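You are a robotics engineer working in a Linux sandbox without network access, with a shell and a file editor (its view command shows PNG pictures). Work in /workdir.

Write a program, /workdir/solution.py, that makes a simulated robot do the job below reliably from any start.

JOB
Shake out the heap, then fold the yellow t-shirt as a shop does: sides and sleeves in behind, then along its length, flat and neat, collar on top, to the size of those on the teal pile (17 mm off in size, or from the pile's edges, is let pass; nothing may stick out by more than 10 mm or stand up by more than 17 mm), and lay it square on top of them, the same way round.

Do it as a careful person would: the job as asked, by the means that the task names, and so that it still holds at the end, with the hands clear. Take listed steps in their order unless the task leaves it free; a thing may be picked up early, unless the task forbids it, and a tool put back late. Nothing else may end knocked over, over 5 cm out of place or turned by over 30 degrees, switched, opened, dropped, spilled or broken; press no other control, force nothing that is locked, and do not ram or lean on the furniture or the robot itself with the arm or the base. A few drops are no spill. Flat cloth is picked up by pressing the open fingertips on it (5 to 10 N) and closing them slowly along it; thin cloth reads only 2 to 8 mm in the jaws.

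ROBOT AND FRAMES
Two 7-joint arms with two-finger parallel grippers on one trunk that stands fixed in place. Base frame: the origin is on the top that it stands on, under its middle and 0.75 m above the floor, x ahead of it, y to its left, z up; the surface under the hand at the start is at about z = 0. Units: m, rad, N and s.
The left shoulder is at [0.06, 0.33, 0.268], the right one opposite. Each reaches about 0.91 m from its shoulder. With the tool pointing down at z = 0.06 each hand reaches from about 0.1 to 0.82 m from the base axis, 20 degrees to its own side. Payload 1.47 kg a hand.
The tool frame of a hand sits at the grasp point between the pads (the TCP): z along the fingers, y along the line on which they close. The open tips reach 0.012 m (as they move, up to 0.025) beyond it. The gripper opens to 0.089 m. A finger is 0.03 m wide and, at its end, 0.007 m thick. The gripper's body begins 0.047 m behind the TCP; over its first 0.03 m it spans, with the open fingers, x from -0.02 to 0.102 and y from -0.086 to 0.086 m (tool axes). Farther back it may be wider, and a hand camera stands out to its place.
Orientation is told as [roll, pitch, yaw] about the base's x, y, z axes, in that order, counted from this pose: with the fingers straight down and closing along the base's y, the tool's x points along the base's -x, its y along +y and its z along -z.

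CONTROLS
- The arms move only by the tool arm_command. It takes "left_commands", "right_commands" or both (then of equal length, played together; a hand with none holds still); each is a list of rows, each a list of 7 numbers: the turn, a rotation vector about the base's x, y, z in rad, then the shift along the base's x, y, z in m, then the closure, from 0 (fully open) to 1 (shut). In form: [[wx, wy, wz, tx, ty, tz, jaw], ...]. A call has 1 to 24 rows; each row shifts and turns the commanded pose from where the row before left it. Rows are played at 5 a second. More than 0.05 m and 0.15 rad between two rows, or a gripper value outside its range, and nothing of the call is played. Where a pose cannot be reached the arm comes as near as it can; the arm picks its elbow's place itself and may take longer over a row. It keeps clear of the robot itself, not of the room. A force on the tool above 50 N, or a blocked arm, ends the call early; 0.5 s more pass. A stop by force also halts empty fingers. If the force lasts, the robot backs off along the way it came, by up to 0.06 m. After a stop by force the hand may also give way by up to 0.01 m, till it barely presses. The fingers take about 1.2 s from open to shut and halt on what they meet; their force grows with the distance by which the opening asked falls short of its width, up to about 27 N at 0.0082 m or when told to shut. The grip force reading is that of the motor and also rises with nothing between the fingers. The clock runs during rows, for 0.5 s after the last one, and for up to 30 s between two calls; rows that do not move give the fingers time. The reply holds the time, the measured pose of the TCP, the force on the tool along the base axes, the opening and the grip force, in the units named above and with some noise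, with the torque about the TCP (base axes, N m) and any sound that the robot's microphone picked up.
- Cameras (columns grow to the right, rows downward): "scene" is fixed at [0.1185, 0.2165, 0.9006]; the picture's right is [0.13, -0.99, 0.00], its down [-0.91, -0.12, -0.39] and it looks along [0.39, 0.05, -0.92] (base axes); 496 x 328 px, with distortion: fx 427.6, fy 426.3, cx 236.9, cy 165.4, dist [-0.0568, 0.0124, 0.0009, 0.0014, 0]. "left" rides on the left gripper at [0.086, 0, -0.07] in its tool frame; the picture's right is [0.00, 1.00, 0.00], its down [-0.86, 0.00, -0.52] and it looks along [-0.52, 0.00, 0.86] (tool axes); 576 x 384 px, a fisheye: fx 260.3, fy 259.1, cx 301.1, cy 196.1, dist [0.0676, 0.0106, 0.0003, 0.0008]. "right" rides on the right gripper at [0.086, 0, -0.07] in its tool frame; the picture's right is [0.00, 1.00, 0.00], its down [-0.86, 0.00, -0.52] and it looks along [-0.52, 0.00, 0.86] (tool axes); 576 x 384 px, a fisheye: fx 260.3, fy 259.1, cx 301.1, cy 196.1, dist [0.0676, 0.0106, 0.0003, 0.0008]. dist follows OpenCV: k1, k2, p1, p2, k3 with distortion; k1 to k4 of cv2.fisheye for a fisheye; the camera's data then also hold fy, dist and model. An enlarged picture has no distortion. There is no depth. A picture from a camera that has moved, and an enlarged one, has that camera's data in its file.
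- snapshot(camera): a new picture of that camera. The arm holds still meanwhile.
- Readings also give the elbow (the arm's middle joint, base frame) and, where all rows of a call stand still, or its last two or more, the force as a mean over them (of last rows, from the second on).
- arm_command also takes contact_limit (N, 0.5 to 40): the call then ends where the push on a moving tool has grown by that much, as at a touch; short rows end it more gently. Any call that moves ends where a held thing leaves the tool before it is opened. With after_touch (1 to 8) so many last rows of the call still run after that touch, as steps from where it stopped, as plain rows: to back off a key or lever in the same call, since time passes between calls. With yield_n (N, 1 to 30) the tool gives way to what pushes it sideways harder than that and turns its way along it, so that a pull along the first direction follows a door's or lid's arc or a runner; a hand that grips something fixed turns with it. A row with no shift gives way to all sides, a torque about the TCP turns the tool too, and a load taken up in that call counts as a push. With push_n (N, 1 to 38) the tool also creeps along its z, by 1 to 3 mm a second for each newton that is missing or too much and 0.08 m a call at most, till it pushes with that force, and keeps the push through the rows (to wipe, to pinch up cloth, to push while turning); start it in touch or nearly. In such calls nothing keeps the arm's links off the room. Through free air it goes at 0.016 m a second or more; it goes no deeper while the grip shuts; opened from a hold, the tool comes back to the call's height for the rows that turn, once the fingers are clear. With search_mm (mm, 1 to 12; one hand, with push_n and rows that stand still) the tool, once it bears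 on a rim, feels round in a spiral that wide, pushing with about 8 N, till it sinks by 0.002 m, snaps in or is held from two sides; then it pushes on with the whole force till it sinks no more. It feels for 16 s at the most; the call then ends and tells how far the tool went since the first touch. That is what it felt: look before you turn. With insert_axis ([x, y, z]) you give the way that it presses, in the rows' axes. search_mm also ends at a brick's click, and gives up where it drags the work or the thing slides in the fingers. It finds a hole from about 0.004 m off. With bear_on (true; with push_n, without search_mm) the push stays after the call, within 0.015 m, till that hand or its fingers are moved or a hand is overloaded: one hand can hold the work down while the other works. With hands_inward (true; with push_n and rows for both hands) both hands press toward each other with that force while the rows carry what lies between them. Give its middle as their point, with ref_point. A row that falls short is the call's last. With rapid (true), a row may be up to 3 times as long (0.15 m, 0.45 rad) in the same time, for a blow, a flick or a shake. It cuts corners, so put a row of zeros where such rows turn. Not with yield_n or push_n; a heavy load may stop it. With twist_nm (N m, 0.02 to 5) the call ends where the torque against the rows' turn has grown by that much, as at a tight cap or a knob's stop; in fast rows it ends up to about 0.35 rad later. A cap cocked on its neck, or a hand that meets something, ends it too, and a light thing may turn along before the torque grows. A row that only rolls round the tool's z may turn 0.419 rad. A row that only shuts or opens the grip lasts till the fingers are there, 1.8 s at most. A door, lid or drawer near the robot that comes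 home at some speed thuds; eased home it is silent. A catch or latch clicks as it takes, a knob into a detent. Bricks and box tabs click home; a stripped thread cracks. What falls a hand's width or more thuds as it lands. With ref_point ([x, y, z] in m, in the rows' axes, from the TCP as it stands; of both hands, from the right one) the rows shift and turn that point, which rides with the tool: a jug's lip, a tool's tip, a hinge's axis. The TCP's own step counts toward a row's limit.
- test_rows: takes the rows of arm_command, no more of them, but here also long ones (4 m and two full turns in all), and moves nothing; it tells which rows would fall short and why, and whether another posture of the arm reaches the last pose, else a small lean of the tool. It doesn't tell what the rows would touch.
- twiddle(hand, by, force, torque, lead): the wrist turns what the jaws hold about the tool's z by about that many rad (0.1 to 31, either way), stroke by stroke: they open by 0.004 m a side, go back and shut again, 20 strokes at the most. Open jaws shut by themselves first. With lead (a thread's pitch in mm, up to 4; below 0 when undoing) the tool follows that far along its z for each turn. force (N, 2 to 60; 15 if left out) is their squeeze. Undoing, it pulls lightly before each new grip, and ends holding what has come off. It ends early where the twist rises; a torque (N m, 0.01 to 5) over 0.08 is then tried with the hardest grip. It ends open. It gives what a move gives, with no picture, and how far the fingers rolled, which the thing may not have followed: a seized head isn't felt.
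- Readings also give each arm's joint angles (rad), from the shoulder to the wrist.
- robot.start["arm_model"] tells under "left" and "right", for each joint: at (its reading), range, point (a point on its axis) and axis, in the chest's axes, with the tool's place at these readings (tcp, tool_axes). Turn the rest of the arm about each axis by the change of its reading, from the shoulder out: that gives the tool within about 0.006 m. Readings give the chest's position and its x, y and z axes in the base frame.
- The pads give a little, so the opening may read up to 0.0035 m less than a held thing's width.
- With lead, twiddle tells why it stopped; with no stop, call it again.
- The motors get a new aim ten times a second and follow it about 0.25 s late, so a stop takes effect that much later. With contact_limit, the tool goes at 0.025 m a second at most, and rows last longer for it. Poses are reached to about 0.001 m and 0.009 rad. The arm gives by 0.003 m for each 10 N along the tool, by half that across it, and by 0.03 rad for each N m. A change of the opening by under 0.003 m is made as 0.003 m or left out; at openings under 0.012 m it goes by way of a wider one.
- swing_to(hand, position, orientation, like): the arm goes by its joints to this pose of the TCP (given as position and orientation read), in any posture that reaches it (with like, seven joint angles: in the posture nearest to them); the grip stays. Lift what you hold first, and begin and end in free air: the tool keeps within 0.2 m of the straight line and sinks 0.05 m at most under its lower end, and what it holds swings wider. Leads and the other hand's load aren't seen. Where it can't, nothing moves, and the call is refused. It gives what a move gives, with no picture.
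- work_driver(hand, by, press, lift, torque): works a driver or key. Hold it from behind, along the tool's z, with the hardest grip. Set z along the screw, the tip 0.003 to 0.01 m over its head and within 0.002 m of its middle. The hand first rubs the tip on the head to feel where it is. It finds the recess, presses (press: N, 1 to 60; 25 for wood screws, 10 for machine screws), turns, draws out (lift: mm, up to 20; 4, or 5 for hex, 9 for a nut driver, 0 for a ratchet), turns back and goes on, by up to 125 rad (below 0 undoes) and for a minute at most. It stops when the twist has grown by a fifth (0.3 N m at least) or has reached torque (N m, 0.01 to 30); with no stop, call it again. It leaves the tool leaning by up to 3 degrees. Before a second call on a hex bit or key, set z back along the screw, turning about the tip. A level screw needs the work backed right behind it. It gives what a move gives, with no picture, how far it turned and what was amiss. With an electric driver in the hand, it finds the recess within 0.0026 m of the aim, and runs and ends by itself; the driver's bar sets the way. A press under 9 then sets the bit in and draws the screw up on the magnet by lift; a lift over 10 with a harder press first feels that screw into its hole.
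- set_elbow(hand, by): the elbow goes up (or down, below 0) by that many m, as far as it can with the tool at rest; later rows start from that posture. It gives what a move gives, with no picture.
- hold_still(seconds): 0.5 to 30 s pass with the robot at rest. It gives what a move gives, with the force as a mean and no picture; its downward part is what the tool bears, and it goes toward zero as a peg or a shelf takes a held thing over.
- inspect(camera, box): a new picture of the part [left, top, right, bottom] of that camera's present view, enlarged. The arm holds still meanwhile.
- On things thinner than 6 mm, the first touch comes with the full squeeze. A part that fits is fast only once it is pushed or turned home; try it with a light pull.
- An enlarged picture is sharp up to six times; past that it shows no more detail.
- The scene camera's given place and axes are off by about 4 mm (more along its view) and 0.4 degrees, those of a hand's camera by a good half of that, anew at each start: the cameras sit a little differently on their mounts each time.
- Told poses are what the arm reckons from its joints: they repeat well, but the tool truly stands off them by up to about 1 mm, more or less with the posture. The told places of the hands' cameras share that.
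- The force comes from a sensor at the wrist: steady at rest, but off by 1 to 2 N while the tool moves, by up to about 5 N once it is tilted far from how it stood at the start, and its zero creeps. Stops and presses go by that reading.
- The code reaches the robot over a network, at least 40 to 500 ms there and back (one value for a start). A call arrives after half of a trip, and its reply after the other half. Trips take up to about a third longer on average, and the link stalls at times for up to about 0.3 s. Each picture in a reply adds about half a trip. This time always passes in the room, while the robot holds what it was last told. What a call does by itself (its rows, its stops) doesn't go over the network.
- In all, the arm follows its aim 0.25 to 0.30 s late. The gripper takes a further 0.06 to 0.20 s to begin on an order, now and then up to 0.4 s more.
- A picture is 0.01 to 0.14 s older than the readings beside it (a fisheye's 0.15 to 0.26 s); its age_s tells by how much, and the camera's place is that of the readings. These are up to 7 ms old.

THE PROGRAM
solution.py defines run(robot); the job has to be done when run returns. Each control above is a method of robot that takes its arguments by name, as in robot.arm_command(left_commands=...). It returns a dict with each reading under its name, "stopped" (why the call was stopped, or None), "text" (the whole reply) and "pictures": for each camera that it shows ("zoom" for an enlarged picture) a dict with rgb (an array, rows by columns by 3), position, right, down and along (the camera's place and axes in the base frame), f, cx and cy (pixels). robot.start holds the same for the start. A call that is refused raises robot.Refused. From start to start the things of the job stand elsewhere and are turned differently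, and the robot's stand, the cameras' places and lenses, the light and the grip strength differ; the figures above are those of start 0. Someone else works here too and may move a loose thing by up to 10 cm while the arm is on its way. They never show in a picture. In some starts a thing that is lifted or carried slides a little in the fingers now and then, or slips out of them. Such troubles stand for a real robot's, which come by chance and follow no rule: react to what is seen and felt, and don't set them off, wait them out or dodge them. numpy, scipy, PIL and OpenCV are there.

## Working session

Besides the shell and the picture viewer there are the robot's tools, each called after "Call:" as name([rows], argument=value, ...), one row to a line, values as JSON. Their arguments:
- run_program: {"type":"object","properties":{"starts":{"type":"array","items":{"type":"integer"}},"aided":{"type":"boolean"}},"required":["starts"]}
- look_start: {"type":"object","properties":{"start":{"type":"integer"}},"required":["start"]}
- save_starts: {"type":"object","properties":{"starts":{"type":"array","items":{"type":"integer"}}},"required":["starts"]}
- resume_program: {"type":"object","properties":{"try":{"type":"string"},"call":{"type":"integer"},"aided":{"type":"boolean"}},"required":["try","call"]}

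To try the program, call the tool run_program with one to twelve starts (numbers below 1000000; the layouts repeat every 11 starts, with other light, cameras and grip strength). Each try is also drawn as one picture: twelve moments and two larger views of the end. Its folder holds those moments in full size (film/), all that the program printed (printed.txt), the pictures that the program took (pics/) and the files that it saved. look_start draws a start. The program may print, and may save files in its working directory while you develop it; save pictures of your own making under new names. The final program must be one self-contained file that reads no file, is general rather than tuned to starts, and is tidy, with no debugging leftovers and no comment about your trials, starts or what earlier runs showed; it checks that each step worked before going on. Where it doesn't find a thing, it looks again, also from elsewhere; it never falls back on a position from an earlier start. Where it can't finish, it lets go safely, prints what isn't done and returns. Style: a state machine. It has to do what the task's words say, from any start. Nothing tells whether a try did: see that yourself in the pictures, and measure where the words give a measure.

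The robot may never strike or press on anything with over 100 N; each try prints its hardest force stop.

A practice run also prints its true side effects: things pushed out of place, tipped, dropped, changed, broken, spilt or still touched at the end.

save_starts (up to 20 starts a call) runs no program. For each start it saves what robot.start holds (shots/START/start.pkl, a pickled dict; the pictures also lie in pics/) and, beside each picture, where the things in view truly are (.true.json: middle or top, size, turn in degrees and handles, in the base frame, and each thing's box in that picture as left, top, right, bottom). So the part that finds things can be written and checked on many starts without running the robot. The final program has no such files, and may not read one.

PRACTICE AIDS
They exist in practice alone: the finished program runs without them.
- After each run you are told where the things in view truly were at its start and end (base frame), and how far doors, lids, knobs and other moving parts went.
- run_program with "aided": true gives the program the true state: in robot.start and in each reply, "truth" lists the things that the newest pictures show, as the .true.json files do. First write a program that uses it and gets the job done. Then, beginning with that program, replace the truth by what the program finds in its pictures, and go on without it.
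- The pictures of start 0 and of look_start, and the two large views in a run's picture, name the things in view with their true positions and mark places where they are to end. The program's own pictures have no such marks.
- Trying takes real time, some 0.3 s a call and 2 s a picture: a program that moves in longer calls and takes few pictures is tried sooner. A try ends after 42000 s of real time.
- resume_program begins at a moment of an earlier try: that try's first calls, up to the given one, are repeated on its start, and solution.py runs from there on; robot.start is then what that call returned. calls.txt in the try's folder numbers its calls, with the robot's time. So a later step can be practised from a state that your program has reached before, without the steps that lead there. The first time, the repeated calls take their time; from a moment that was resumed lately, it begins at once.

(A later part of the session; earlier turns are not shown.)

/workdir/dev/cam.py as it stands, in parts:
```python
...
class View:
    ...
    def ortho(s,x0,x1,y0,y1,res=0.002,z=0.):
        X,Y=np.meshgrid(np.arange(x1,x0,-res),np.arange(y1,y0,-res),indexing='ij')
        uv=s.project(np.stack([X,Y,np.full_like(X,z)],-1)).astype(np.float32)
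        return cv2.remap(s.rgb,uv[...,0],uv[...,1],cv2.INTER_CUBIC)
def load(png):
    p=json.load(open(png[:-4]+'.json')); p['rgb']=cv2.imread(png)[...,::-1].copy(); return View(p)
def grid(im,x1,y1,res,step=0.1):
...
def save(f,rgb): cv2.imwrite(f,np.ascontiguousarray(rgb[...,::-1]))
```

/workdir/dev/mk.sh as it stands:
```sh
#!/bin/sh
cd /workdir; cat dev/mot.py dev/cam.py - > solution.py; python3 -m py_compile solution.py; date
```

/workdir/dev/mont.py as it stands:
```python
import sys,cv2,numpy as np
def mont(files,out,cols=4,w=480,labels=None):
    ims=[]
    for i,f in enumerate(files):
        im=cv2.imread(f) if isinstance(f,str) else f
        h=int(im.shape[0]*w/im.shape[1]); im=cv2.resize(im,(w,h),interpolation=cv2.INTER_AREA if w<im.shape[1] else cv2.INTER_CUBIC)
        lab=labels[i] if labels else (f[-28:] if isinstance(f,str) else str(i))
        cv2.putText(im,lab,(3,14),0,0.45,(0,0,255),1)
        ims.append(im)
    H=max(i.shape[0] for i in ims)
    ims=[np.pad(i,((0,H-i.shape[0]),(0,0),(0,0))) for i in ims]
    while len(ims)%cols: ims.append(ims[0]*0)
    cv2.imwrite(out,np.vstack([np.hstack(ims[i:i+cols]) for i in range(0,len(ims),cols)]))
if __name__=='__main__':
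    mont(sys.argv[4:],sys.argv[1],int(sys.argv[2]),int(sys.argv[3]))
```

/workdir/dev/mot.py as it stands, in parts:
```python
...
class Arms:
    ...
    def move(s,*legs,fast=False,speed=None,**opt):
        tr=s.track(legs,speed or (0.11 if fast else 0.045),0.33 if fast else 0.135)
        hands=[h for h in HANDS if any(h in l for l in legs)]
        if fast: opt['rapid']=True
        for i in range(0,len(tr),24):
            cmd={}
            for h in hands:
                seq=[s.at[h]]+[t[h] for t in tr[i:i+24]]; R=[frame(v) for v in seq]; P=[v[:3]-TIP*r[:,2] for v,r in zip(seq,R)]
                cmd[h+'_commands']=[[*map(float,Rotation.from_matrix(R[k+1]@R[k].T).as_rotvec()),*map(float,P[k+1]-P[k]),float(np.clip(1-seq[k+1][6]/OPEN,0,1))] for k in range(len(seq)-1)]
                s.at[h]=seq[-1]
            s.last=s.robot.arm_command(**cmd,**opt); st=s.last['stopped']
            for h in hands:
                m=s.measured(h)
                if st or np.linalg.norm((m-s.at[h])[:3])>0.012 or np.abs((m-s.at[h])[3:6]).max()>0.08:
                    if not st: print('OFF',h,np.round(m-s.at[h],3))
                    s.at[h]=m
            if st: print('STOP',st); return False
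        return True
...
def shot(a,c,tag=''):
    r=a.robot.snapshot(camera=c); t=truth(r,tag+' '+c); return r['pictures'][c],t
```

Call:
run_program(starts=[0,1,2,3,4,5], aided=true)

```text
start 0: the program ran to its end; ended at 44 s after 28 calls; force stops 0; side effects: none; picture: runs/006_start0/film.png
truly, at the start (base frame, m): yellow t-shirt middle [0.442, 0.291, 0.032], its own corners (two of the hem, then the upper outer ends) [[0.461, 0.368, 0.001], [0.447, 0.297, 0.001], [0.333, 0.273, 0.001], [0.532, 0.321, 0.001]], the middle of its top edge [0.396, 0.218, 0.005], 21% lying open; folded teal t-shirt middle [0.214, 0.06, 0.031], turned -91.0 degrees; folded teal t-shirt middle [0.218, 0.058, 0.01], turned -91.0 degrees
truly, at the end (base frame, m): yellow t-shirt middle [0.581, -0.308, 0.008], its own corners (two of the hem, then the upper outer ends) [[0.39, -0.149, 0.002], [0.391, -0.46, 0.011], [0.657, -0.527, 0.007], [0.655, -0.091, 0.018]], the middle of its top edge [0.578, -0.301, 0.002], 68% lying open; folded teal t-shirt middle [0.214, 0.06, 0.031], turned -91.0 degrees; folded teal t-shirt middle [0.218, 0.058, 0.01], turned -91.0 degrees; black thumb nut middle [0.557, -0.26, 0.628], turned -90.0 degrees; stamp parts board middle [0.625, -0.22, 0.615], turned -90.0 degrees
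48] top 0.501 open 0.22
[ 703s t=25.3] stretch l [0.331, 0.208, 0.469, -1.569, 0.297, 0.001] f[-0.5, 0.2, -0.4] g0.0044 r [0.331, -0.208, 0.47, -2.892, 0.293, 0.001] f[0.0, 0.1, -0.1] g0.0024
[ 730s t=26.2] stretch l [0.331, 0.216, 0.469, -1.569, 0.298, 0.001] f[-0.7, 0.0, -0.6] g0.0044 r [0.331, -0.216, 0.47, -2.893, 0.295, 0.002] f[0.2, 0.2, -0.1] g0.0024
[ 753s t=27.2] stretch l [0.331, 0.223, 0.469, -1.569, 0.298, 0.002] f[-0.4, -0.4, -0.3] g0.0044 r [0.33, -0.224, 0.47, -2.891, 0.295, 0.002] f[-0.4, 0.5, 0.2] g0.0024
[ 777s t=28.1] stretch l [0.331, 0.231, 0.469, -1.569, 0.298, 0.001] f[-0.5, -0.6, -0.5] g0.0044 r [0.331, -0.232, 0.47, -2.891, 0.295, 0.002] f[-0.3, 0.8, -0.2] g0.0024
[ 801s t=29.0] stretch l [0.331, 0.239, 0.47, -1.571, 0.298, -0.0] f[-0.4, -1.3, -0.5] g0.0044 r [0.331, -0.24, 0.47, -2.891, 0.295, 0.002] f[0.0, 2.0, -0.1] g0.0028
[ 824s t=29.9] stretch l [0.331, 0.246, 0.47, -1.571, 0.298, -0.002] f[-0.5, -2.7, -0.5] g0.0044 r [0.331, -0.247, 0.469, -2.889, 0.295, 0.003] f[-0.3, 3.1, -0.4] g0.0028
  TRUTH taut scene [[0.33, 0.111, 0.207], [0.325, -0.175, 0.23], [0.337, -0.246, 0.47], [0.326, 0.228, 0.481]] neck [0.352, -0.012, 0.402] top 0.51 open 0.14
  TRUTH  left [[0.33, 0.111, 0.207], [0.325, -0.175, 0.23], [0.337, -0.246, 0.47], [0.326, 0.228, 0.481]] neck [0.353, -0.012, 0.402] top 0.51 open 0.14
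[ 941s t=34.2] over l [0.241, -0.026, 0.449, -1.567, 0.204, -0.002] f[-0.5, -2.5, -0.4] g0.0044 r [0.241, -0.516, 0.449, -2.89, 0.198, 0.0] f[-0.3, 2.6, -0.1] g0.0028
  TRUTH over left [[0.238, -0.159, 0.185], [0.234, -0.448, 0.207], [0.247, -0.515, 0.449], [0.237, -0.045, 0.461]] neck [0.259, -0.283, 0.378] top 0.486 open 0.15
[1088s t=38.6] laid l [0.641, -0.027, 0.012, -1.569, 0.201, -0.002] f[-0.5, -2.1, 0.2] g0.0044 r [0.641, -0.515, 0.011, -2.89, 0.198, 0.0] f[-0.4, 1.9, 0.3] g0.0028
[1160s t=41.1] released l [0.641, -0.025, 0.071, -1.565, 0.204, -0.002] f[-0.4, 0.3, -0.1] g0.0400 r [0.641, -0.515, 0.072, -2.894, 0.203, -0.002] f[0.1, 0.4, 0.1] g0.0400
[1173s t=43.3] look l [0.42, 0.199, 0.199, -1.574, 0.007, -0.006] f[-0.2, 0.5, -0.1] g0.0888 r [0.407, -0.27, 0.322, -3.143, 0.793, -0.004] f[-0.2, -0.2, 0.8] g0.0888
  TRUTH flat right [[0.39, -0.149, 0.002], [0.391, -0.46, 0.011], [0.657, -0.527, 0.007], [0.655, -0.091, 0.018]] neck [0.578, -0.301, 0.002] top 0.036 open 0.68
  TRUTH  scene [[0.39, -0.149, 0.002], [0.391, -0.46, 0.011], [0.657, -0.527, 0.007], [0.655, -0.091, 0.018]] neck [0.578, -0.301, 0.002] top 0.036 open 0.68

start 1: the program ran to its end; ended at 70 s after 31 calls; force stops 0; side effects: none; picture: runs/006_start1/film.png
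truly, at the start (base frame, m): yellow t-shirt middle [0.497, 0.276, 0.032], its own corners (two of the hem, then the upper outer ends) [[0.49, 0.355, 0.001], [0.501, 0.283, 0.001], [0.4, 0.224, 0.001], [0.573, 0.334, 0.001]], the middle of its top edge [0.477, 0.192, 0.005], 21% lying open; folded teal t-shirt middle [0.2, 0.134, 0.031], turned -78.0 degrees; folded teal t-shirt middle [0.206, 0.139, 0.01], turned -78.0 degrees
truly, at the end (base frame, m): yellow t-shirt middle [0.564, -0.287, 0.007], its own corners (two of the hem, then the upper outer ends) [[0.367, -0.134, 0.002], [0.381, -0.435, 0.002], [0.633, -0.517, 0.009], [0.657, -0.06, 0.014]], the middle of its top edge [0.562, -0.28, 0.002], 68% lying open; folded teal t-shirt middle [0.2, 0.134, 0.031], turned -78.0 degrees; folded teal t-shirt middle [0.206, 0.139, 0.01], turned -78.0 degrees; black thumb nut middle [0.557, -0.26, 0.628], turned -90.0 degrees; stamp parts board middle [0.625, -0.22, 0.615], turned -90.0 degrees
0.478]] neck [0.399, -0.026, 0.367] top 0.487 open 0.24
[1146s t=41.2] stretch l [0.33, 0.207, 0.47, -1.572, 0.295, 0.002] f[0.2, -0.3, -0.3] g0.0032 r [0.33, -0.208, 0.471, -1.567, 0.3, 0.003] f[-0.2, 0.5, -0.1] g0.0051
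[1190s t=42.5] stretch l [0.33, 0.215, 0.469, -1.572, 0.295, 0.002] f[0.1, -0.3, -0.3] g0.0032 r [0.33, -0.216, 0.471, -1.567, 0.3, 0.003] f[-0.1, 0.6, -0.3] g0.0051
[1234s t=44.0] stretch l [0.33, 0.223, 0.469, -1.572, 0.295, 0.002] f[0.2, -0.5, -0.4] g0.0032 r [0.331, -0.224, 0.47, -1.567, 0.3, 0.003] f[-0.1, 0.7, -0.5] g0.0051
[1272s t=45.2] stretch l [0.33, 0.231, 0.47, -1.574, 0.295, 0.001] f[0.1, -0.5, -0.4] g0.0032 r [0.331, -0.232, 0.47, -1.567, 0.3, 0.003] f[-0.1, 0.9, -0.3] g0.0051
[1306s t=46.5] stretch l [0.33, 0.239, 0.47, -1.572, 0.295, 0.002] f[0.0, -1.4, -0.2] g0.0032 r [0.33, -0.24, 0.471, -1.567, 0.3, 0.003] f[0.0, 1.1, -0.2] g0.0051
[1339s t=47.7] stretch l [0.33, 0.246, 0.47, -1.574, 0.295, -0.001] f[0.3, -2.3, -0.3] g0.0032 r [0.33, -0.247, 0.47, -1.567, 0.3, 0.003] f[-0.2, 2.1, -0.5] g0.0051
  TRUTH taut scene [[0.318, 0.125, 0.187], [0.321, -0.166, 0.21], [0.33, -0.248, 0.474], [0.328, 0.23, 0.478]] neck [0.341, -0.005, 0.392] top 0.488 open 0.14
  TRUTH  left [[0.319, 0.125, 0.187], [0.32, -0.166, 0.21], [0.33, -0.248, 0.474], [0.328, 0.23, 0.478]] neck [0.341, -0.005, 0.392] top 0.488 open 0.14
[1483s t=53.3] over l [0.239, -0.027, 0.45, -1.572, 0.2, 0.002] f[-0.3, -1.4, -0.3] g0.0032 r [0.24, -0.515, 0.45, -1.574, 0.201, 0.001] f[0.3, 1.6, -0.4] g0.0051
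  TRUTH over left [[0.227, -0.143, 0.161], [0.233, -0.437, 0.184], [0.24, -0.515, 0.453], [0.239, -0.044, 0.457]] neck [0.25, -0.275, 0.367] top 0.467 open 0.14
[1613s t=59.3] laid l [0.64, -0.026, 0.013, -1.572, 0.202, 0.002] f[-0.3, -1.2, 0.2] g0.0032 r [0.64, -0.516, 0.012, -1.574, 0.199, -0.004] f[-0.1, 1.6, -0.2] g0.0051
[1669s t=63.5] released l [0.64, -0.026, 0.072, -1.571, 0.202, 0.002] f[-0.1, 0.0, 0.0] g0.0403 r [0.641, -0.515, 0.072, -1.576, 0.195, 0.001] f[0.3, 0.1, 0.2] g0.0403
[1679s t=67.4] look l [0.421, 0.199, 0.2, -1.574, 0.003, -0.003] f[-0.2, 0.1, 0.2] g0.0888 r [0.408, -0.271, 0.322, -3.141, 0.791, 0.0] f[-1.1, 0.8, -0.3] g0.0883
  TRUTH flat right [[0.367, -0.134, 0.002], [0.381, -0.435, 0.002], [0.633, -0.517, 0.009], [0.657, -0.06, 0.014]] neck [0.562, -0.28, 0.002] top 0.029 open 0.68
  TRUTH  scene [[0.367, -0.134, 0.002], [0.381, -0.435, 0.002], [0.633, -0.517, 0.009], [0.657, -0.06, 0.014]] neck [0.562, -0.28, 0.002] top 0.029 open 0.68

start 2: the program ran to its end; ended at 54 s after 28 calls; force stops 0; side effects: none; picture: runs/006_start2/film.png
truly, at the start (base frame, m): yellow t-shirt middle [0.495, 0.302, 0.032], its own corners (two of the hem, then the upper outer ends) [[0.503, 0.381, 0.001], [0.499, 0.308, 0.001], [0.389, 0.269, 0.001], [0.579, 0.343, 0.001]], the middle of its top edge [0.459, 0.223, 0.005], 21% lying open; folded teal t-shirt middle [0.206, 0.067, 0.031], turned -76.0 degrees; folded teal t-shirt middle [0.212, 0.071, 0.01], turned -76.0 degrees
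truly, at the end (base frame, m): yellow t-shirt middle [0.578, -0.282, 0.007], its own corners (two of the hem, then the upper outer ends) [[0.373, -0.144, 0.002], [0.401, -0.455, 0.009], [0.662, -0.514, 0.001], [0.638, -0.044, 0.009]], the middle of its top edge [0.568, -0.277, 0.002], 71% lying open; folded teal t-shirt middle [0.206, 0.067, 0.031], turned -76.0 degrees; folded teal t-shirt middle [0.212, 0.071, 0.01], turned -76.0 degrees; black thumb nut middle [0.557, -0.26, 0.628], turned -90.0 degrees; stamp parts board middle [0.625, -0.22, 0.615], turned -90.0 degrees
0.187, 0.466]] neck [0.399, -0.015, 0.346] top 0.499 open 0.23
[ 867s t=33.2] stretch l [0.329, 0.208, 0.469, -1.576, 0.3, 0.0] f[-0.2, -0.4, 0.6] g0.0041 r [0.331, -0.209, 0.47, -2.894, 0.299, 0.0] f[-0.2, 0.1, 0.0] g0.0033
[ 898s t=34.0] stretch l [0.33, 0.216, 0.469, -1.576, 0.3, 0.0] f[-0.3, 0.0, 0.7] g0.0041 r [0.33, -0.217, 0.47, -2.896, 0.299, -0.0] f[0.0, 0.1, -0.3] g0.0033
[ 926s t=34.9] stretch l [0.329, 0.224, 0.469, -1.576, 0.3, 0.0] f[-0.2, -0.2, 0.7] g0.0041 r [0.331, -0.225, 0.471, -2.894, 0.299, 0.0] f[-0.1, 0.4, -0.5] g0.0033
[ 957s t=35.9] stretch l [0.33, 0.232, 0.469, -1.576, 0.3, 0.0] f[-0.2, -0.5, 0.7] g0.0041 r [0.331, -0.233, 0.47, -2.894, 0.299, 0.0] f[-0.1, 0.9, -0.2] g0.0033
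[1008s t=37.6] stretch l [0.329, 0.241, 0.47, -1.574, 0.3, 0.001] f[-0.1, -1.3, 0.6] g0.0041 r [0.331, -0.24, 0.47, -2.894, 0.299, 0.0] f[-0.1, 1.2, -0.4] g0.0033
[1043s t=38.5] stretch l [0.33, 0.248, 0.47, -1.576, 0.3, -0.002] f[-0.1, -2.6, 1.0] g0.0041 r [0.33, -0.248, 0.469, -2.892, 0.299, 0.003] f[-0.2, 2.4, -0.6] g0.0033
  TRUTH taut scene [[0.33, 0.118, 0.202], [0.333, -0.176, 0.218], [0.345, -0.247, 0.465], [0.331, 0.232, 0.467]] neck [0.359, -0.014, 0.396] top 0.504 open 0.14
  TRUTH  left [[0.329, 0.118, 0.202], [0.334, -0.176, 0.218], [0.345, -0.247, 0.465], [0.331, 0.233, 0.467]] neck [0.358, -0.014, 0.396] top 0.504 open 0.14
[1197s t=42.5] over l [0.239, -0.025, 0.45, -1.569, 0.204, 0.0] f[0.4, -2.2, 0.5] g0.0041 r [0.241, -0.516, 0.45, -2.888, 0.2, 0.002] f[0.4, 1.7, 0.1] g0.0033
  TRUTH over left [[0.235, -0.151, 0.18], [0.242, -0.449, 0.197], [0.255, -0.515, 0.445], [0.241, -0.04, 0.447]] neck [0.268, -0.284, 0.372] top 0.484 open 0.15
[1324s t=46.7] laid l [0.64, -0.026, 0.012, -1.571, 0.199, 0.001] f[-0.5, -1.3, 0.8] g0.0041 r [0.641, -0.515, 0.012, -2.889, 0.198, 0.001] f[-0.3, 1.8, 0.1] g0.0033
[1381s t=50.6] released l [0.64, -0.025, 0.07, -1.571, 0.201, 0.001] f[0.0, 0.3, 0.6] g0.0400 r [0.641, -0.515, 0.072, -2.89, 0.199, -0.001] f[0.1, 0.0, -0.3] g0.0396
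[1389s t=53.2] look l [0.421, 0.199, 0.2, -1.572, 0.004, -0.0] f[-0.2, 0.0, -0.2] g0.0888 r [0.408, -0.271, 0.322, -3.144, 0.789, -0.002] f[0.3, -0.4, -0.1] g0.0884
  TRUTH flat right [[0.373, -0.144, 0.002], [0.401, -0.455, 0.009], [0.662, -0.514, 0.001], [0.638, -0.044, 0.009]] neck [0.568, -0.277, 0.002] top 0.037 open 0.71
  TRUTH  scene [[0.373, -0.144, 0.002], [0.401, -0.455, 0.009], [0.662, -0.514, 0.001], [0.638, -0.044, 0.009]] neck [0.568, -0.277, 0.002] top 0.037 open 0.71

start 3: the program ran to its end; ended at 60 s after 31 calls; force stops 0; side effects: none; picture: runs/006_start3/film.png
truly, at the start (base frame, m): yellow t-shirt middle [0.467, 0.27, 0.032], its own corners (two of the hem, then the upper outer ends) [[0.433, 0.342, 0.001], [0.468, 0.277, 0.001], [0.393, 0.187, 0.001], [0.518, 0.349, 0.001]], the middle of its top edge [0.477, 0.183, 0.005], 20% lying open; letter tray middle [0.625, 0.29, 0.614], turned -90.0 degrees; folded teal t-shirt middle [0.21, 0.049, 0.031], turned -60.0 degrees; folded teal t-shirt middle [0.214, 0.046, 0.01], turned -60.0 degrees
truly, at the end (base frame, m): yellow t-shirt middle [0.565, -0.283, 0.007], its own corners (two of the hem, then the upper outer ends) [[0.368, -0.134, 0.002], [0.383, -0.45, 0.007], [0.633, -0.516, 0.005], [0.656, -0.054, 0.016]], the middle of its top edge [0.557, -0.274, 0.002], 70% lying open; folded teal t-shirt middle [0.21, 0.049, 0.031], turned -60.0 degrees; black thumb nut middle [0.557, -0.26, 0.628], turned -90.0 degrees; folded teal t-shirt middle [0.214, 0.046, 0.01], turned -60.0 degrees; stamp parts board middle [0.625, -0.22, 0.615], turned -90.0 degrees; letter tray middle [0.625, 0.29, 0.614], turned -90.0 degrees
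, 0.479]] neck [0.343, 0.0, 0.345] top 0.487 open 0.17
[ 902s t=35.4] stretch l [0.33, 0.208, 0.47, -1.571, 0.302, -0.001] f[0.5, -1.3, -0.3] g0.0044 r [0.33, -0.208, 0.47, -1.571, 0.302, 0.003] f[0.2, 0.5, 0.1] g0.0040
[ 937s t=36.5] stretch l [0.331, 0.216, 0.469, -1.571, 0.302, -0.001] f[0.5, -1.0, -0.5] g0.0040 r [0.33, -0.216, 0.47, -1.571, 0.302, 0.003] f[0.3, 0.7, 0.2] g0.0040
[ 967s t=37.6] stretch l [0.33, 0.224, 0.47, -1.571, 0.302, -0.001] f[0.7, -0.8, -0.2] g0.0040 r [0.33, -0.224, 0.471, -1.571, 0.3, 0.003] f[0.2, 0.7, 0.1] g0.0040
[1001s t=38.8] stretch l [0.33, 0.231, 0.47, -1.571, 0.302, -0.001] f[0.6, -1.5, -0.5] g0.0040 r [0.33, -0.232, 0.47, -1.571, 0.302, 0.003] f[0.6, 0.9, -0.2] g0.0040
[1043s t=39.9] stretch l [0.33, 0.239, 0.47, -1.571, 0.302, -0.001] f[0.6, -1.4, -0.4] g0.0040 r [0.33, -0.24, 0.47, -1.572, 0.301, 0.004] f[0.2, 1.4, 0.0] g0.0040
[1092s t=41.0] stretch l [0.33, 0.247, 0.47, -1.571, 0.302, -0.001] f[0.4, -2.5, -0.1] g0.0040 r [0.33, -0.248, 0.47, -1.569, 0.302, 0.003] f[0.3, 2.1, 0.2] g0.0040
  TRUTH taut scene [[0.318, 0.124, 0.19], [0.325, -0.175, 0.213], [0.328, -0.246, 0.475], [0.328, 0.231, 0.478]] neck [0.344, -0.007, 0.39] top 0.491 open 0.14
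  TRUTH  left [[0.318, 0.124, 0.19], [0.325, -0.175, 0.213], [0.328, -0.246, 0.475], [0.328, 0.23, 0.478]] neck [0.343, -0.007, 0.39] top 0.491 open 0.14
[1263s t=46.2] over l [0.241, -0.025, 0.45, -1.567, 0.202, 0.003] f[0.2, -1.7, 0.2] g0.0040 r [0.24, -0.516, 0.45, -1.569, 0.202, 0.0] f[0.3, 1.1, -0.2] g0.0040
  TRUTH over left [[0.232, -0.145, 0.166], [0.234, -0.446, 0.19], [0.239, -0.513, 0.454], [0.239, -0.042, 0.459]] neck [0.252, -0.276, 0.365] top 0.469 open 0.15
[1413s t=51.9] laid l [0.64, -0.026, 0.012, -1.567, 0.199, -0.001] f[0.3, -1.4, -0.3] g0.0040 r [0.64, -0.516, 0.013, -1.571, 0.201, -0.002] f[0.1, 1.8, 0.2] g0.0040
[1479s t=55.8] released l [0.641, -0.025, 0.071, -1.569, 0.199, -0.002] f[0.4, -0.4, 0.0] g0.0396 r [0.641, -0.516, 0.072, -1.573, 0.201, -0.0] f[0.4, 0.3, 0.3] g0.0400
[1489s t=58.4] look l [0.421, 0.2, 0.199, -1.567, 0.005, -0.004] f[0.0, -0.2, 0.4] g0.0889 r [0.407, -0.271, 0.321, -3.14, 0.794, -0.002] f[0.2, -0.2, 0.7] g0.0889
  TRUTH flat right [[0.368, -0.134, 0.002], [0.383, -0.45, 0.007], [0.633, -0.516, 0.005], [0.656, -0.054, 0.016]] neck [0.557, -0.274, 0.002] top 0.03 open 0.7
  TRUTH  scene [[0.368, -0.134, 0.002], [0.383, -0.45, 0.007], [0.633, -0.516, 0.005], [0.656, -0.054, 0.016]] neck [0.557, -0.274, 0.002] top 0.03 open 0.7

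start 4: the program ran to its end; ended at 54 s after 28 calls; force stops 0; side effects: none; picture: runs/006_start4/film.png
truly, at the start (base frame, m): yellow t-shirt middle [0.501, 0.291, 0.032], its own corners (two of the hem, then the upper outer ends) [[0.516, 0.369, 0.001], [0.506, 0.296, 0.001], [0.394, 0.267, 0.001], [0.589, 0.325, 0.001]], the middle of its top edge [0.459, 0.215, 0.005], 21% lying open; folded teal t-shirt middle [0.235, 0.075, 0.031], turned -57.0 degrees; folded teal t-shirt middle [0.238, 0.073, 0.01], turned -57.0 degrees
truly, at the end (base frame, m): yellow t-shirt middle [0.581, -0.308, 0.007], its own corners (two of the hem, then the upper outer ends) [[0.397, -0.141, 0.002], [0.388, -0.452, 0.01], [0.654, -0.526, 0.004], [0.663, -0.09, 0.006]], the middle of its top edge [0.572, -0.305, 0.002], 68% lying open; folded teal t-shirt middle [0.235, 0.075, 0.031], turned -57.0 degrees; folded teal t-shirt middle [0.238, 0.073, 0.01], turned -57.0 degrees; black thumb nut middle [0.557, -0.26, 0.628], turned -90.0 degrees; stamp parts board middle [0.625, -0.22, 0.615], turned -90.0 degrees
 neck [0.375, -0.024, 0.342] top 0.5 open 0.2
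[ 776s t=31.5] stretch l [0.331, 0.208, 0.469, -1.571, 0.3, -0.002] f[-0.6, -0.1, 0.1] g0.0035 r [0.33, -0.207, 0.47, -2.889, 0.301, 0.0] f[0.6, -0.2, -0.4] g0.0035
[ 802s t=32.5] stretch l [0.331, 0.216, 0.469, -1.571, 0.3, -0.002] f[-0.4, -0.6, -0.2] g0.0035 r [0.33, -0.216, 0.47, -2.889, 0.3, 0.002] f[0.5, 0.0, -0.6] g0.0035
[ 828s t=33.5] stretch l [0.331, 0.224, 0.469, -1.573, 0.3, -0.003] f[-0.4, -0.4, -0.3] g0.0035 r [0.33, -0.223, 0.47, -2.889, 0.302, 0.001] f[0.5, 0.0, -0.5] g0.0035
[ 854s t=34.6] stretch l [0.331, 0.232, 0.469, -1.571, 0.3, -0.002] f[-0.4, -0.7, 0.1] g0.0035 r [0.33, -0.232, 0.471, -2.889, 0.302, 0.003] f[0.6, 0.6, -0.5] g0.0035
[ 883s t=35.6] stretch l [0.33, 0.24, 0.469, -1.573, 0.3, -0.003] f[-0.1, -1.4, -0.1] g0.0035 r [0.331, -0.239, 0.471, -2.887, 0.302, 0.003] f[0.6, 0.9, -0.6] g0.0035
[ 910s t=36.7] stretch l [0.331, 0.247, 0.47, -1.573, 0.3, -0.004] f[-0.4, -2.7, 0.0] g0.0035 r [0.33, -0.247, 0.47, -2.887, 0.301, 0.003] f[0.4, 2.6, -0.4] g0.0035
  TRUTH taut scene [[0.334, 0.122, 0.201], [0.322, -0.166, 0.215], [0.341, -0.245, 0.47], [0.331, 0.231, 0.468]] neck [0.353, -0.016, 0.396] top 0.507 open 0.15
  TRUTH  left [[0.335, 0.122, 0.201], [0.322, -0.166, 0.215], [0.341, -0.245, 0.47], [0.331, 0.231, 0.468]] neck [0.353, -0.016, 0.396] top 0.507 open 0.15
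[1055s t=41.6] over l [0.241, -0.025, 0.45, -1.573, 0.206, 0.002] f[-0.1, -1.8, -0.1] g0.0035 r [0.24, -0.515, 0.45, -2.889, 0.2, 0.006] f[0.5, 2.0, -0.6] g0.0035
  TRUTH over left [[0.25, -0.147, 0.178], [0.236, -0.439, 0.191], [0.251, -0.513, 0.449], [0.242, -0.042, 0.447]] neck [0.265, -0.286, 0.372] top 0.484 open 0.14
[1211s t=46.3] laid l [0.641, -0.025, 0.012, -1.572, 0.199, 0.002] f[0.0, -2.1, 0.2] g0.0035 r [0.641, -0.514, 0.012, -2.886, 0.199, -0.001] f[0.3, 1.6, 0.2] g0.0035
[1294s t=49.5] released l [0.641, -0.025, 0.072, -1.572, 0.201, -0.0] f[-0.3, -0.1, 0.1] g0.0398 r [0.64, -0.514, 0.072, -2.892, 0.2, 0.0] f[0.4, -0.5, -0.1] g0.0402
[1311s t=52.4] look l [0.422, 0.2, 0.2, -1.571, -0.002, -0.002] f[-0.1, -0.1, 0.1] g0.0889 r [0.407, -0.27, 0.322, -3.136, 0.789, 0.004] f[2.1, -0.7, -2.0] g0.0889
  TRUTH flat right [[0.397, -0.141, 0.002], [0.388, -0.452, 0.01], [0.654, -0.526, 0.004], [0.663, -0.09, 0.006]] neck [0.572, -0.305, 0.002] top 0.046 open 0.68
  TRUTH  scene [[0.397, -0.141, 0.002], [0.388, -0.452, 0.01], [0.654, -0.526, 0.004], [0.663, -0.09, 0.006]] neck [0.572, -0.305, 0.002] top 0.046 open 0.68

start 5: the program ran to its end; ended at 50 s after 31 calls; force stops 0; side effects: none; picture: runs/006_start5/film.png
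truly, at the start (base frame, m): yellow t-shirt middle [0.502, 0.26, 0.032], its own corners (two of the hem, then the upper outer ends) [[0.527, 0.335, 0.001], [0.507, 0.265, 0.001], [0.392, 0.251, 0.001], [0.593, 0.282, 0.001]], the middle of its top edge [0.449, 0.191, 0.005], 20% lying open; folded teal t-shirt middle [0.228, 0.081, 0.031], turned -90.0 degrees; folded teal t-shirt middle [0.233, 0.08, 0.01], turned -90.0 degrees; letter e tile middle [0.575, 0.388, 0.626], turned -90.0 degrees; letter a tile middle [0.575, 0.339, 0.626], turned -90.0 degrees; letter k tile middle [0.625, 0.388, 0.626], turned 90.0 degrees; letter o tile middle [0.625, 0.339, 0.626], turned -90.0 degrees; letter tray middle [0.625, 0.29, 0.614], turned -90.0 degrees
truly, at the end (base frame, m): yellow t-shirt middle [0.561, -0.289, 0.008], its own corners (two of the hem, then the upper outer ends) [[0.362, -0.141, 0.002], [0.379, -0.449, 0.011], [0.634, -0.517, 0.01], [0.653, -0.069, 0.02]], the middle of its top edge [0.556, -0.282, 0.002], 68% lying open; folded teal t-shirt middle [0.228, 0.081, 0.031], turned -90.0 degrees; folded teal t-shirt middle [0.233, 0.08, 0.01], turned -90.0 degrees; stamp parts board middle [0.625, -0.22, 0.615], turned -90.0 degrees; letter tray middle [0.625, 0.29, 0.614], turned -90.0 degrees
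326, 0.173, 0.478]] neck [0.367, -0.03, 0.35] top 0.487 open 0.18
[ 740s t=28.7] stretch l [0.33, 0.208, 0.47, -1.571, 0.299, 0.003] f[0.1, -0.2, 0.1] g0.0032 r [0.33, -0.207, 0.47, -1.571, 0.299, -0.0] f[-0.3, -0.8, -0.2] g0.0040
[ 766s t=29.7] stretch l [0.33, 0.215, 0.469, -1.573, 0.299, 0.002] f[0.1, -0.3, 0.0] g0.0032 r [0.331, -0.215, 0.47, -1.568, 0.3, -0.004] f[-0.2, -0.6, -0.1] g0.0040
[ 792s t=30.6] stretch l [0.33, 0.223, 0.47, -1.573, 0.3, 0.002] f[0.1, -0.3, -0.1] g0.0032 r [0.33, -0.223, 0.47, -1.57, 0.3, -0.005] f[-0.3, 0.2, 0.0] g0.0040
[ 822s t=31.7] stretch l [0.331, 0.231, 0.47, -1.571, 0.3, 0.003] f[0.2, -0.5, 0.0] g0.0032 r [0.33, -0.231, 0.47, -1.57, 0.3, -0.004] f[-0.3, 0.0, 0.1] g0.0040
[ 849s t=32.7] stretch l [0.33, 0.239, 0.47, -1.573, 0.3, 0.002] f[0.2, -0.9, 0.0] g0.0032 r [0.33, -0.239, 0.47, -1.571, 0.3, -0.002] f[-0.1, 0.3, 0.0] g0.0040
[ 879s t=33.6] stretch l [0.33, 0.247, 0.469, -1.573, 0.299, 0.001] f[0.0, -1.5, 0.1] g0.0032 r [0.33, -0.246, 0.47, -1.571, 0.3, -0.002] f[-0.1, 1.2, 0.0] g0.0040
  TRUTH taut scene [[0.319, 0.123, 0.188], [0.32, -0.169, 0.212], [0.329, -0.248, 0.473], [0.326, 0.219, 0.479]] neck [0.338, -0.011, 0.389] top 0.487 open 0.15
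  TRUTH  left [[0.318, 0.123, 0.188], [0.322, -0.169, 0.212], [0.329, -0.248, 0.473], [0.326, 0.219, 0.479]] neck [0.338, -0.011, 0.389] top 0.487 open 0.15
[1024s t=38.0] over l [0.24, -0.027, 0.449, -1.57, 0.199, 0.0] f[0.2, -1.8, 0.2] g0.0032 r [0.241, -0.515, 0.45, -1.568, 0.199, -0.007] f[-0.3, 0.6, -0.2] g0.0040
  TRUTH over left [[0.233, -0.148, 0.165], [0.233, -0.443, 0.19], [0.24, -0.516, 0.454], [0.236, -0.054, 0.46]] neck [0.247, -0.282, 0.365] top 0.467 open 0.15
[1192s t=42.5] laid l [0.64, -0.026, 0.011, -1.57, 0.199, 0.0] f[-0.1, -0.7, 0.4] g0.0032 r [0.641, -0.515, 0.012, -1.571, 0.201, -0.005] f[-0.2, 0.6, 0.3] g0.0040
[1253s t=45.8] released l [0.641, -0.025, 0.071, -1.57, 0.199, 0.0] f[0.1, 0.2, 0.3] g0.0396 r [0.641, -0.514, 0.071, -1.57, 0.201, -0.007] f[-0.6, -0.2, 0.5] g0.0400
[1261s t=48.7] look l [0.421, 0.2, 0.199, -1.575, 0.002, -0.002] f[0.2, 0.1, 0.0] g0.0887 r [0.408, -0.269, 0.321, -3.142, 0.789, -0.0] f[-0.1, -0.3, 0.5] g0.0887
  TRUTH flat right [[0.362, -0.141, 0.002], [0.379, -0.449, 0.011], [0.634, -0.517, 0.01], [0.653, -0.069, 0.02]] neck [0.556, -0.282, 0.002] top 0.029 open 0.68
  TRUTH  scene [[0.362, -0.141, 0.002], [0.379, -0.449, 0.011], [0.634, -0.517, 0.01], [0.653, -0.069, 0.02]] neck [0.556, -0.282, 0.002] top 0.029 open 0.68
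```

```bash
cd /workdir; ls runs; python3 dev/mont.py view/a.png 3 576 $(for r in runs/006*; do ls $r/pics/*zoom.png | tail -1; done)
```

```text
002_start1
003_start0
004_start0
005_start0
005_start11
006_start0
006_start1
006_start2
006_start3
006_start4
006_start5
```

View /workdir/view/a.png

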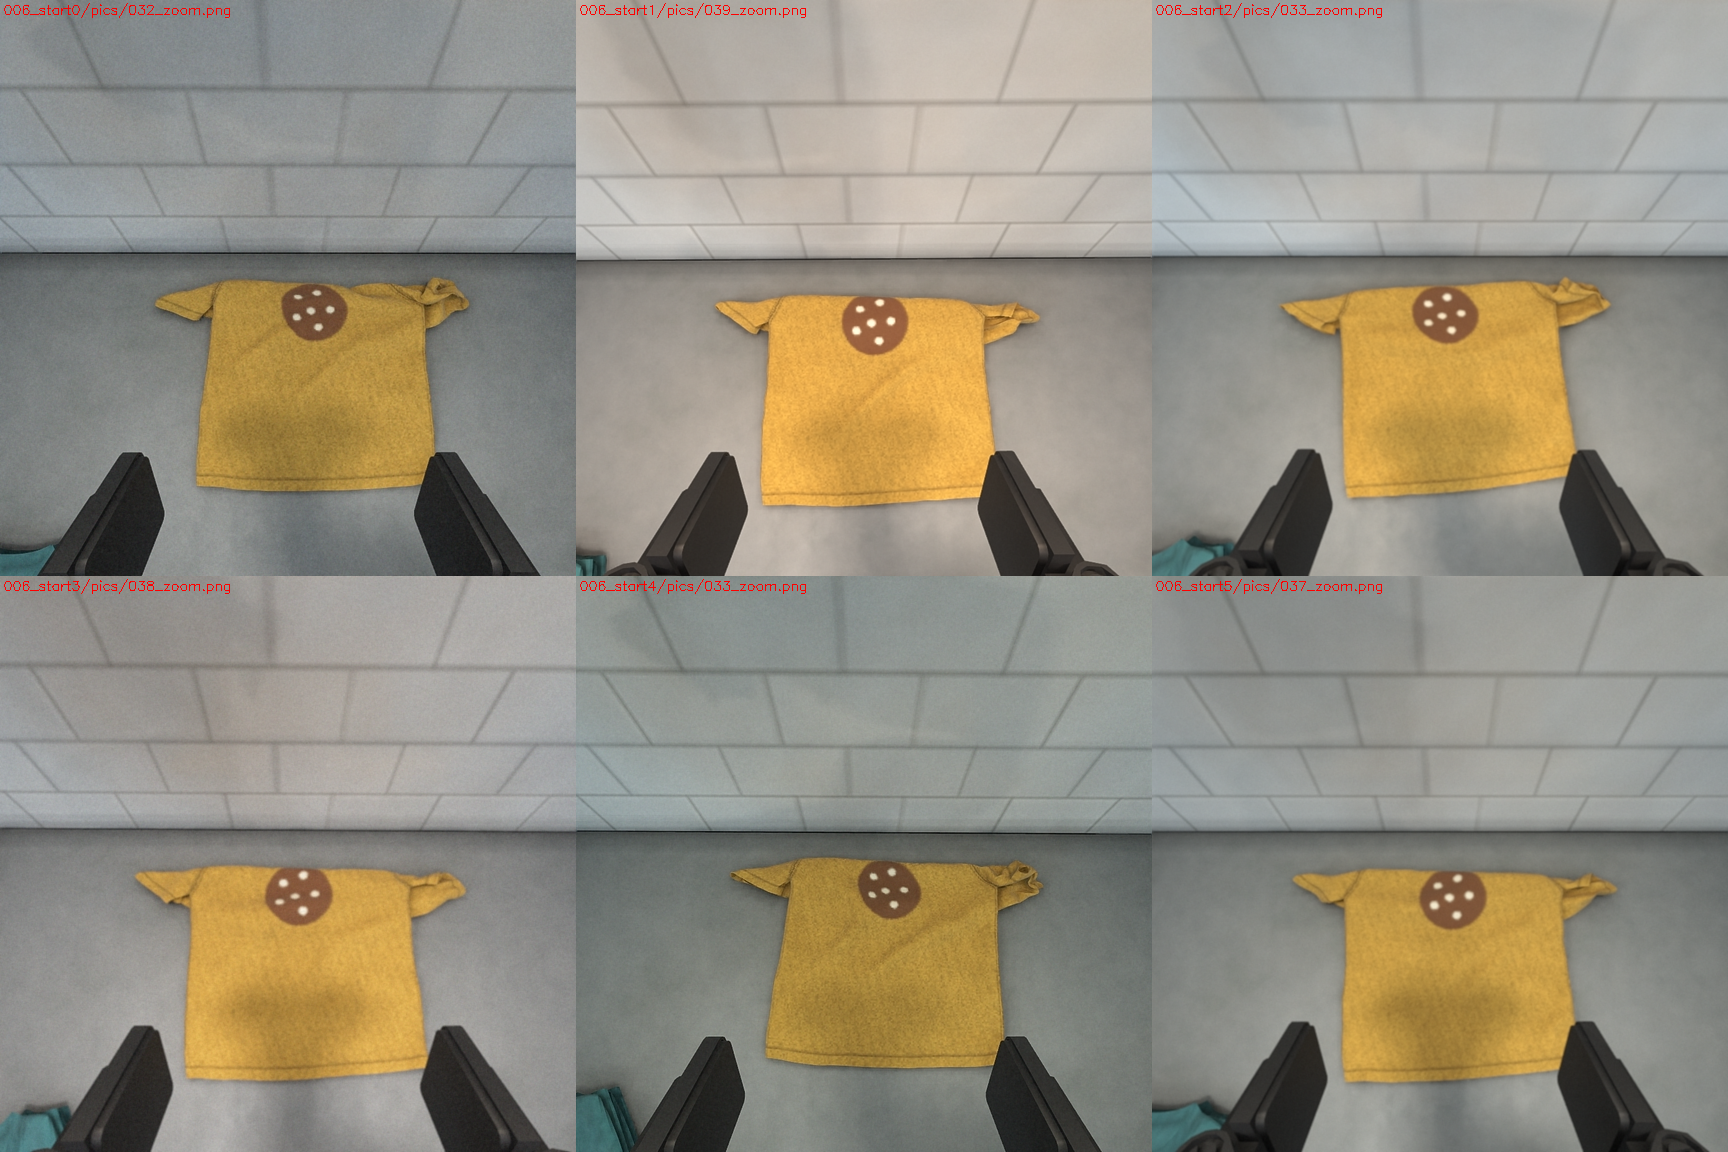

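```bash
cd /workdir
python3 - <<'E'
import sys,glob; sys.path.insert(0,'dev')
from cam import *
ims=[]
for i in [1,2]:
    v=load(sorted(glob.glob(f'runs/006_start{i}/pics/*zoom.png'))[-1]); ims.append(grid(v.ortho(0.3,0.75,-0.56,0.0,0.0007,z=0.004),0.75,0.0,0.0007,0.05))
save('view/a.png',np.hstack(ims))
E
ls runs/006_start1/pics/*.png | tr '\n' ' ' | sed 's#runs/006_start1/pics/##g'; python3 dev/mont.py view/b.png 4 480 $(ls runs/006_start1/pics/*.png | grep -v /000_ | head -12); paste runs/006_start0/calls.txt runs/006_start1/calls.txt | head -31 | tr '\n' ';' | sed 's/arm_command/a/g; s/snapshot/s/g'
```

```text
000_left.png 000_right.png 000_scene.png 003_right.png 009_left.png 014_left.png 015_right.png 018_scene.png 019_left.png 020_right.png 028_scene.png 029_left.png 032_left.png 038_right.png 039_zoom.png 040_scene.png 1 3.5 s a	1 2.8 s a;2 5.7 s a	2 4.5 s a;3 5.9 s s	3 4.9 s s;4 6.2 s s	4 7.2 s a;5 8.8 s a	5 16.2 s a;6 17.3 s a	6 18.6 s a;7 17.5 s s	7 19.2 s s;8 17.8 s s	8 21.4 s a;9 23.6 s a	9 30.5 s a;10 23.8 s s	10 30.9 s s;11 24.1 s s	11 31.7 s s;12 24.3 s s	12 37.7 s a;13 25.3 s a	13 38.2 s s;14 26.2 s a	14 39.0 s s;15 27.2 s a	15 39.7 s s;16 28.1 s a	16 41.2 s a;17 29.0 s a	17 42.5 s a;18 29.9 s a	18 44.0 s a;19 30.1 s s	19 45.2 s a;20 30.4 s s	20 46.5 s a;21 34.2 s a	21 47.7 s a;22 34.4 s s	22 48.2 s s;23 38.6 s a	23 48.9 s s;24 41.1 s a	24 53.3 s a;25 43.3 s a	25 53.8 s s;26 43.5 s s	26 59.3 s a;27 43.7 s inspect	27 63.5 s a;28 44.0 s s	28 67.4 s a;	29 67.9 s s;	30 68.6 s inspect;	31 69.4 s s;
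```

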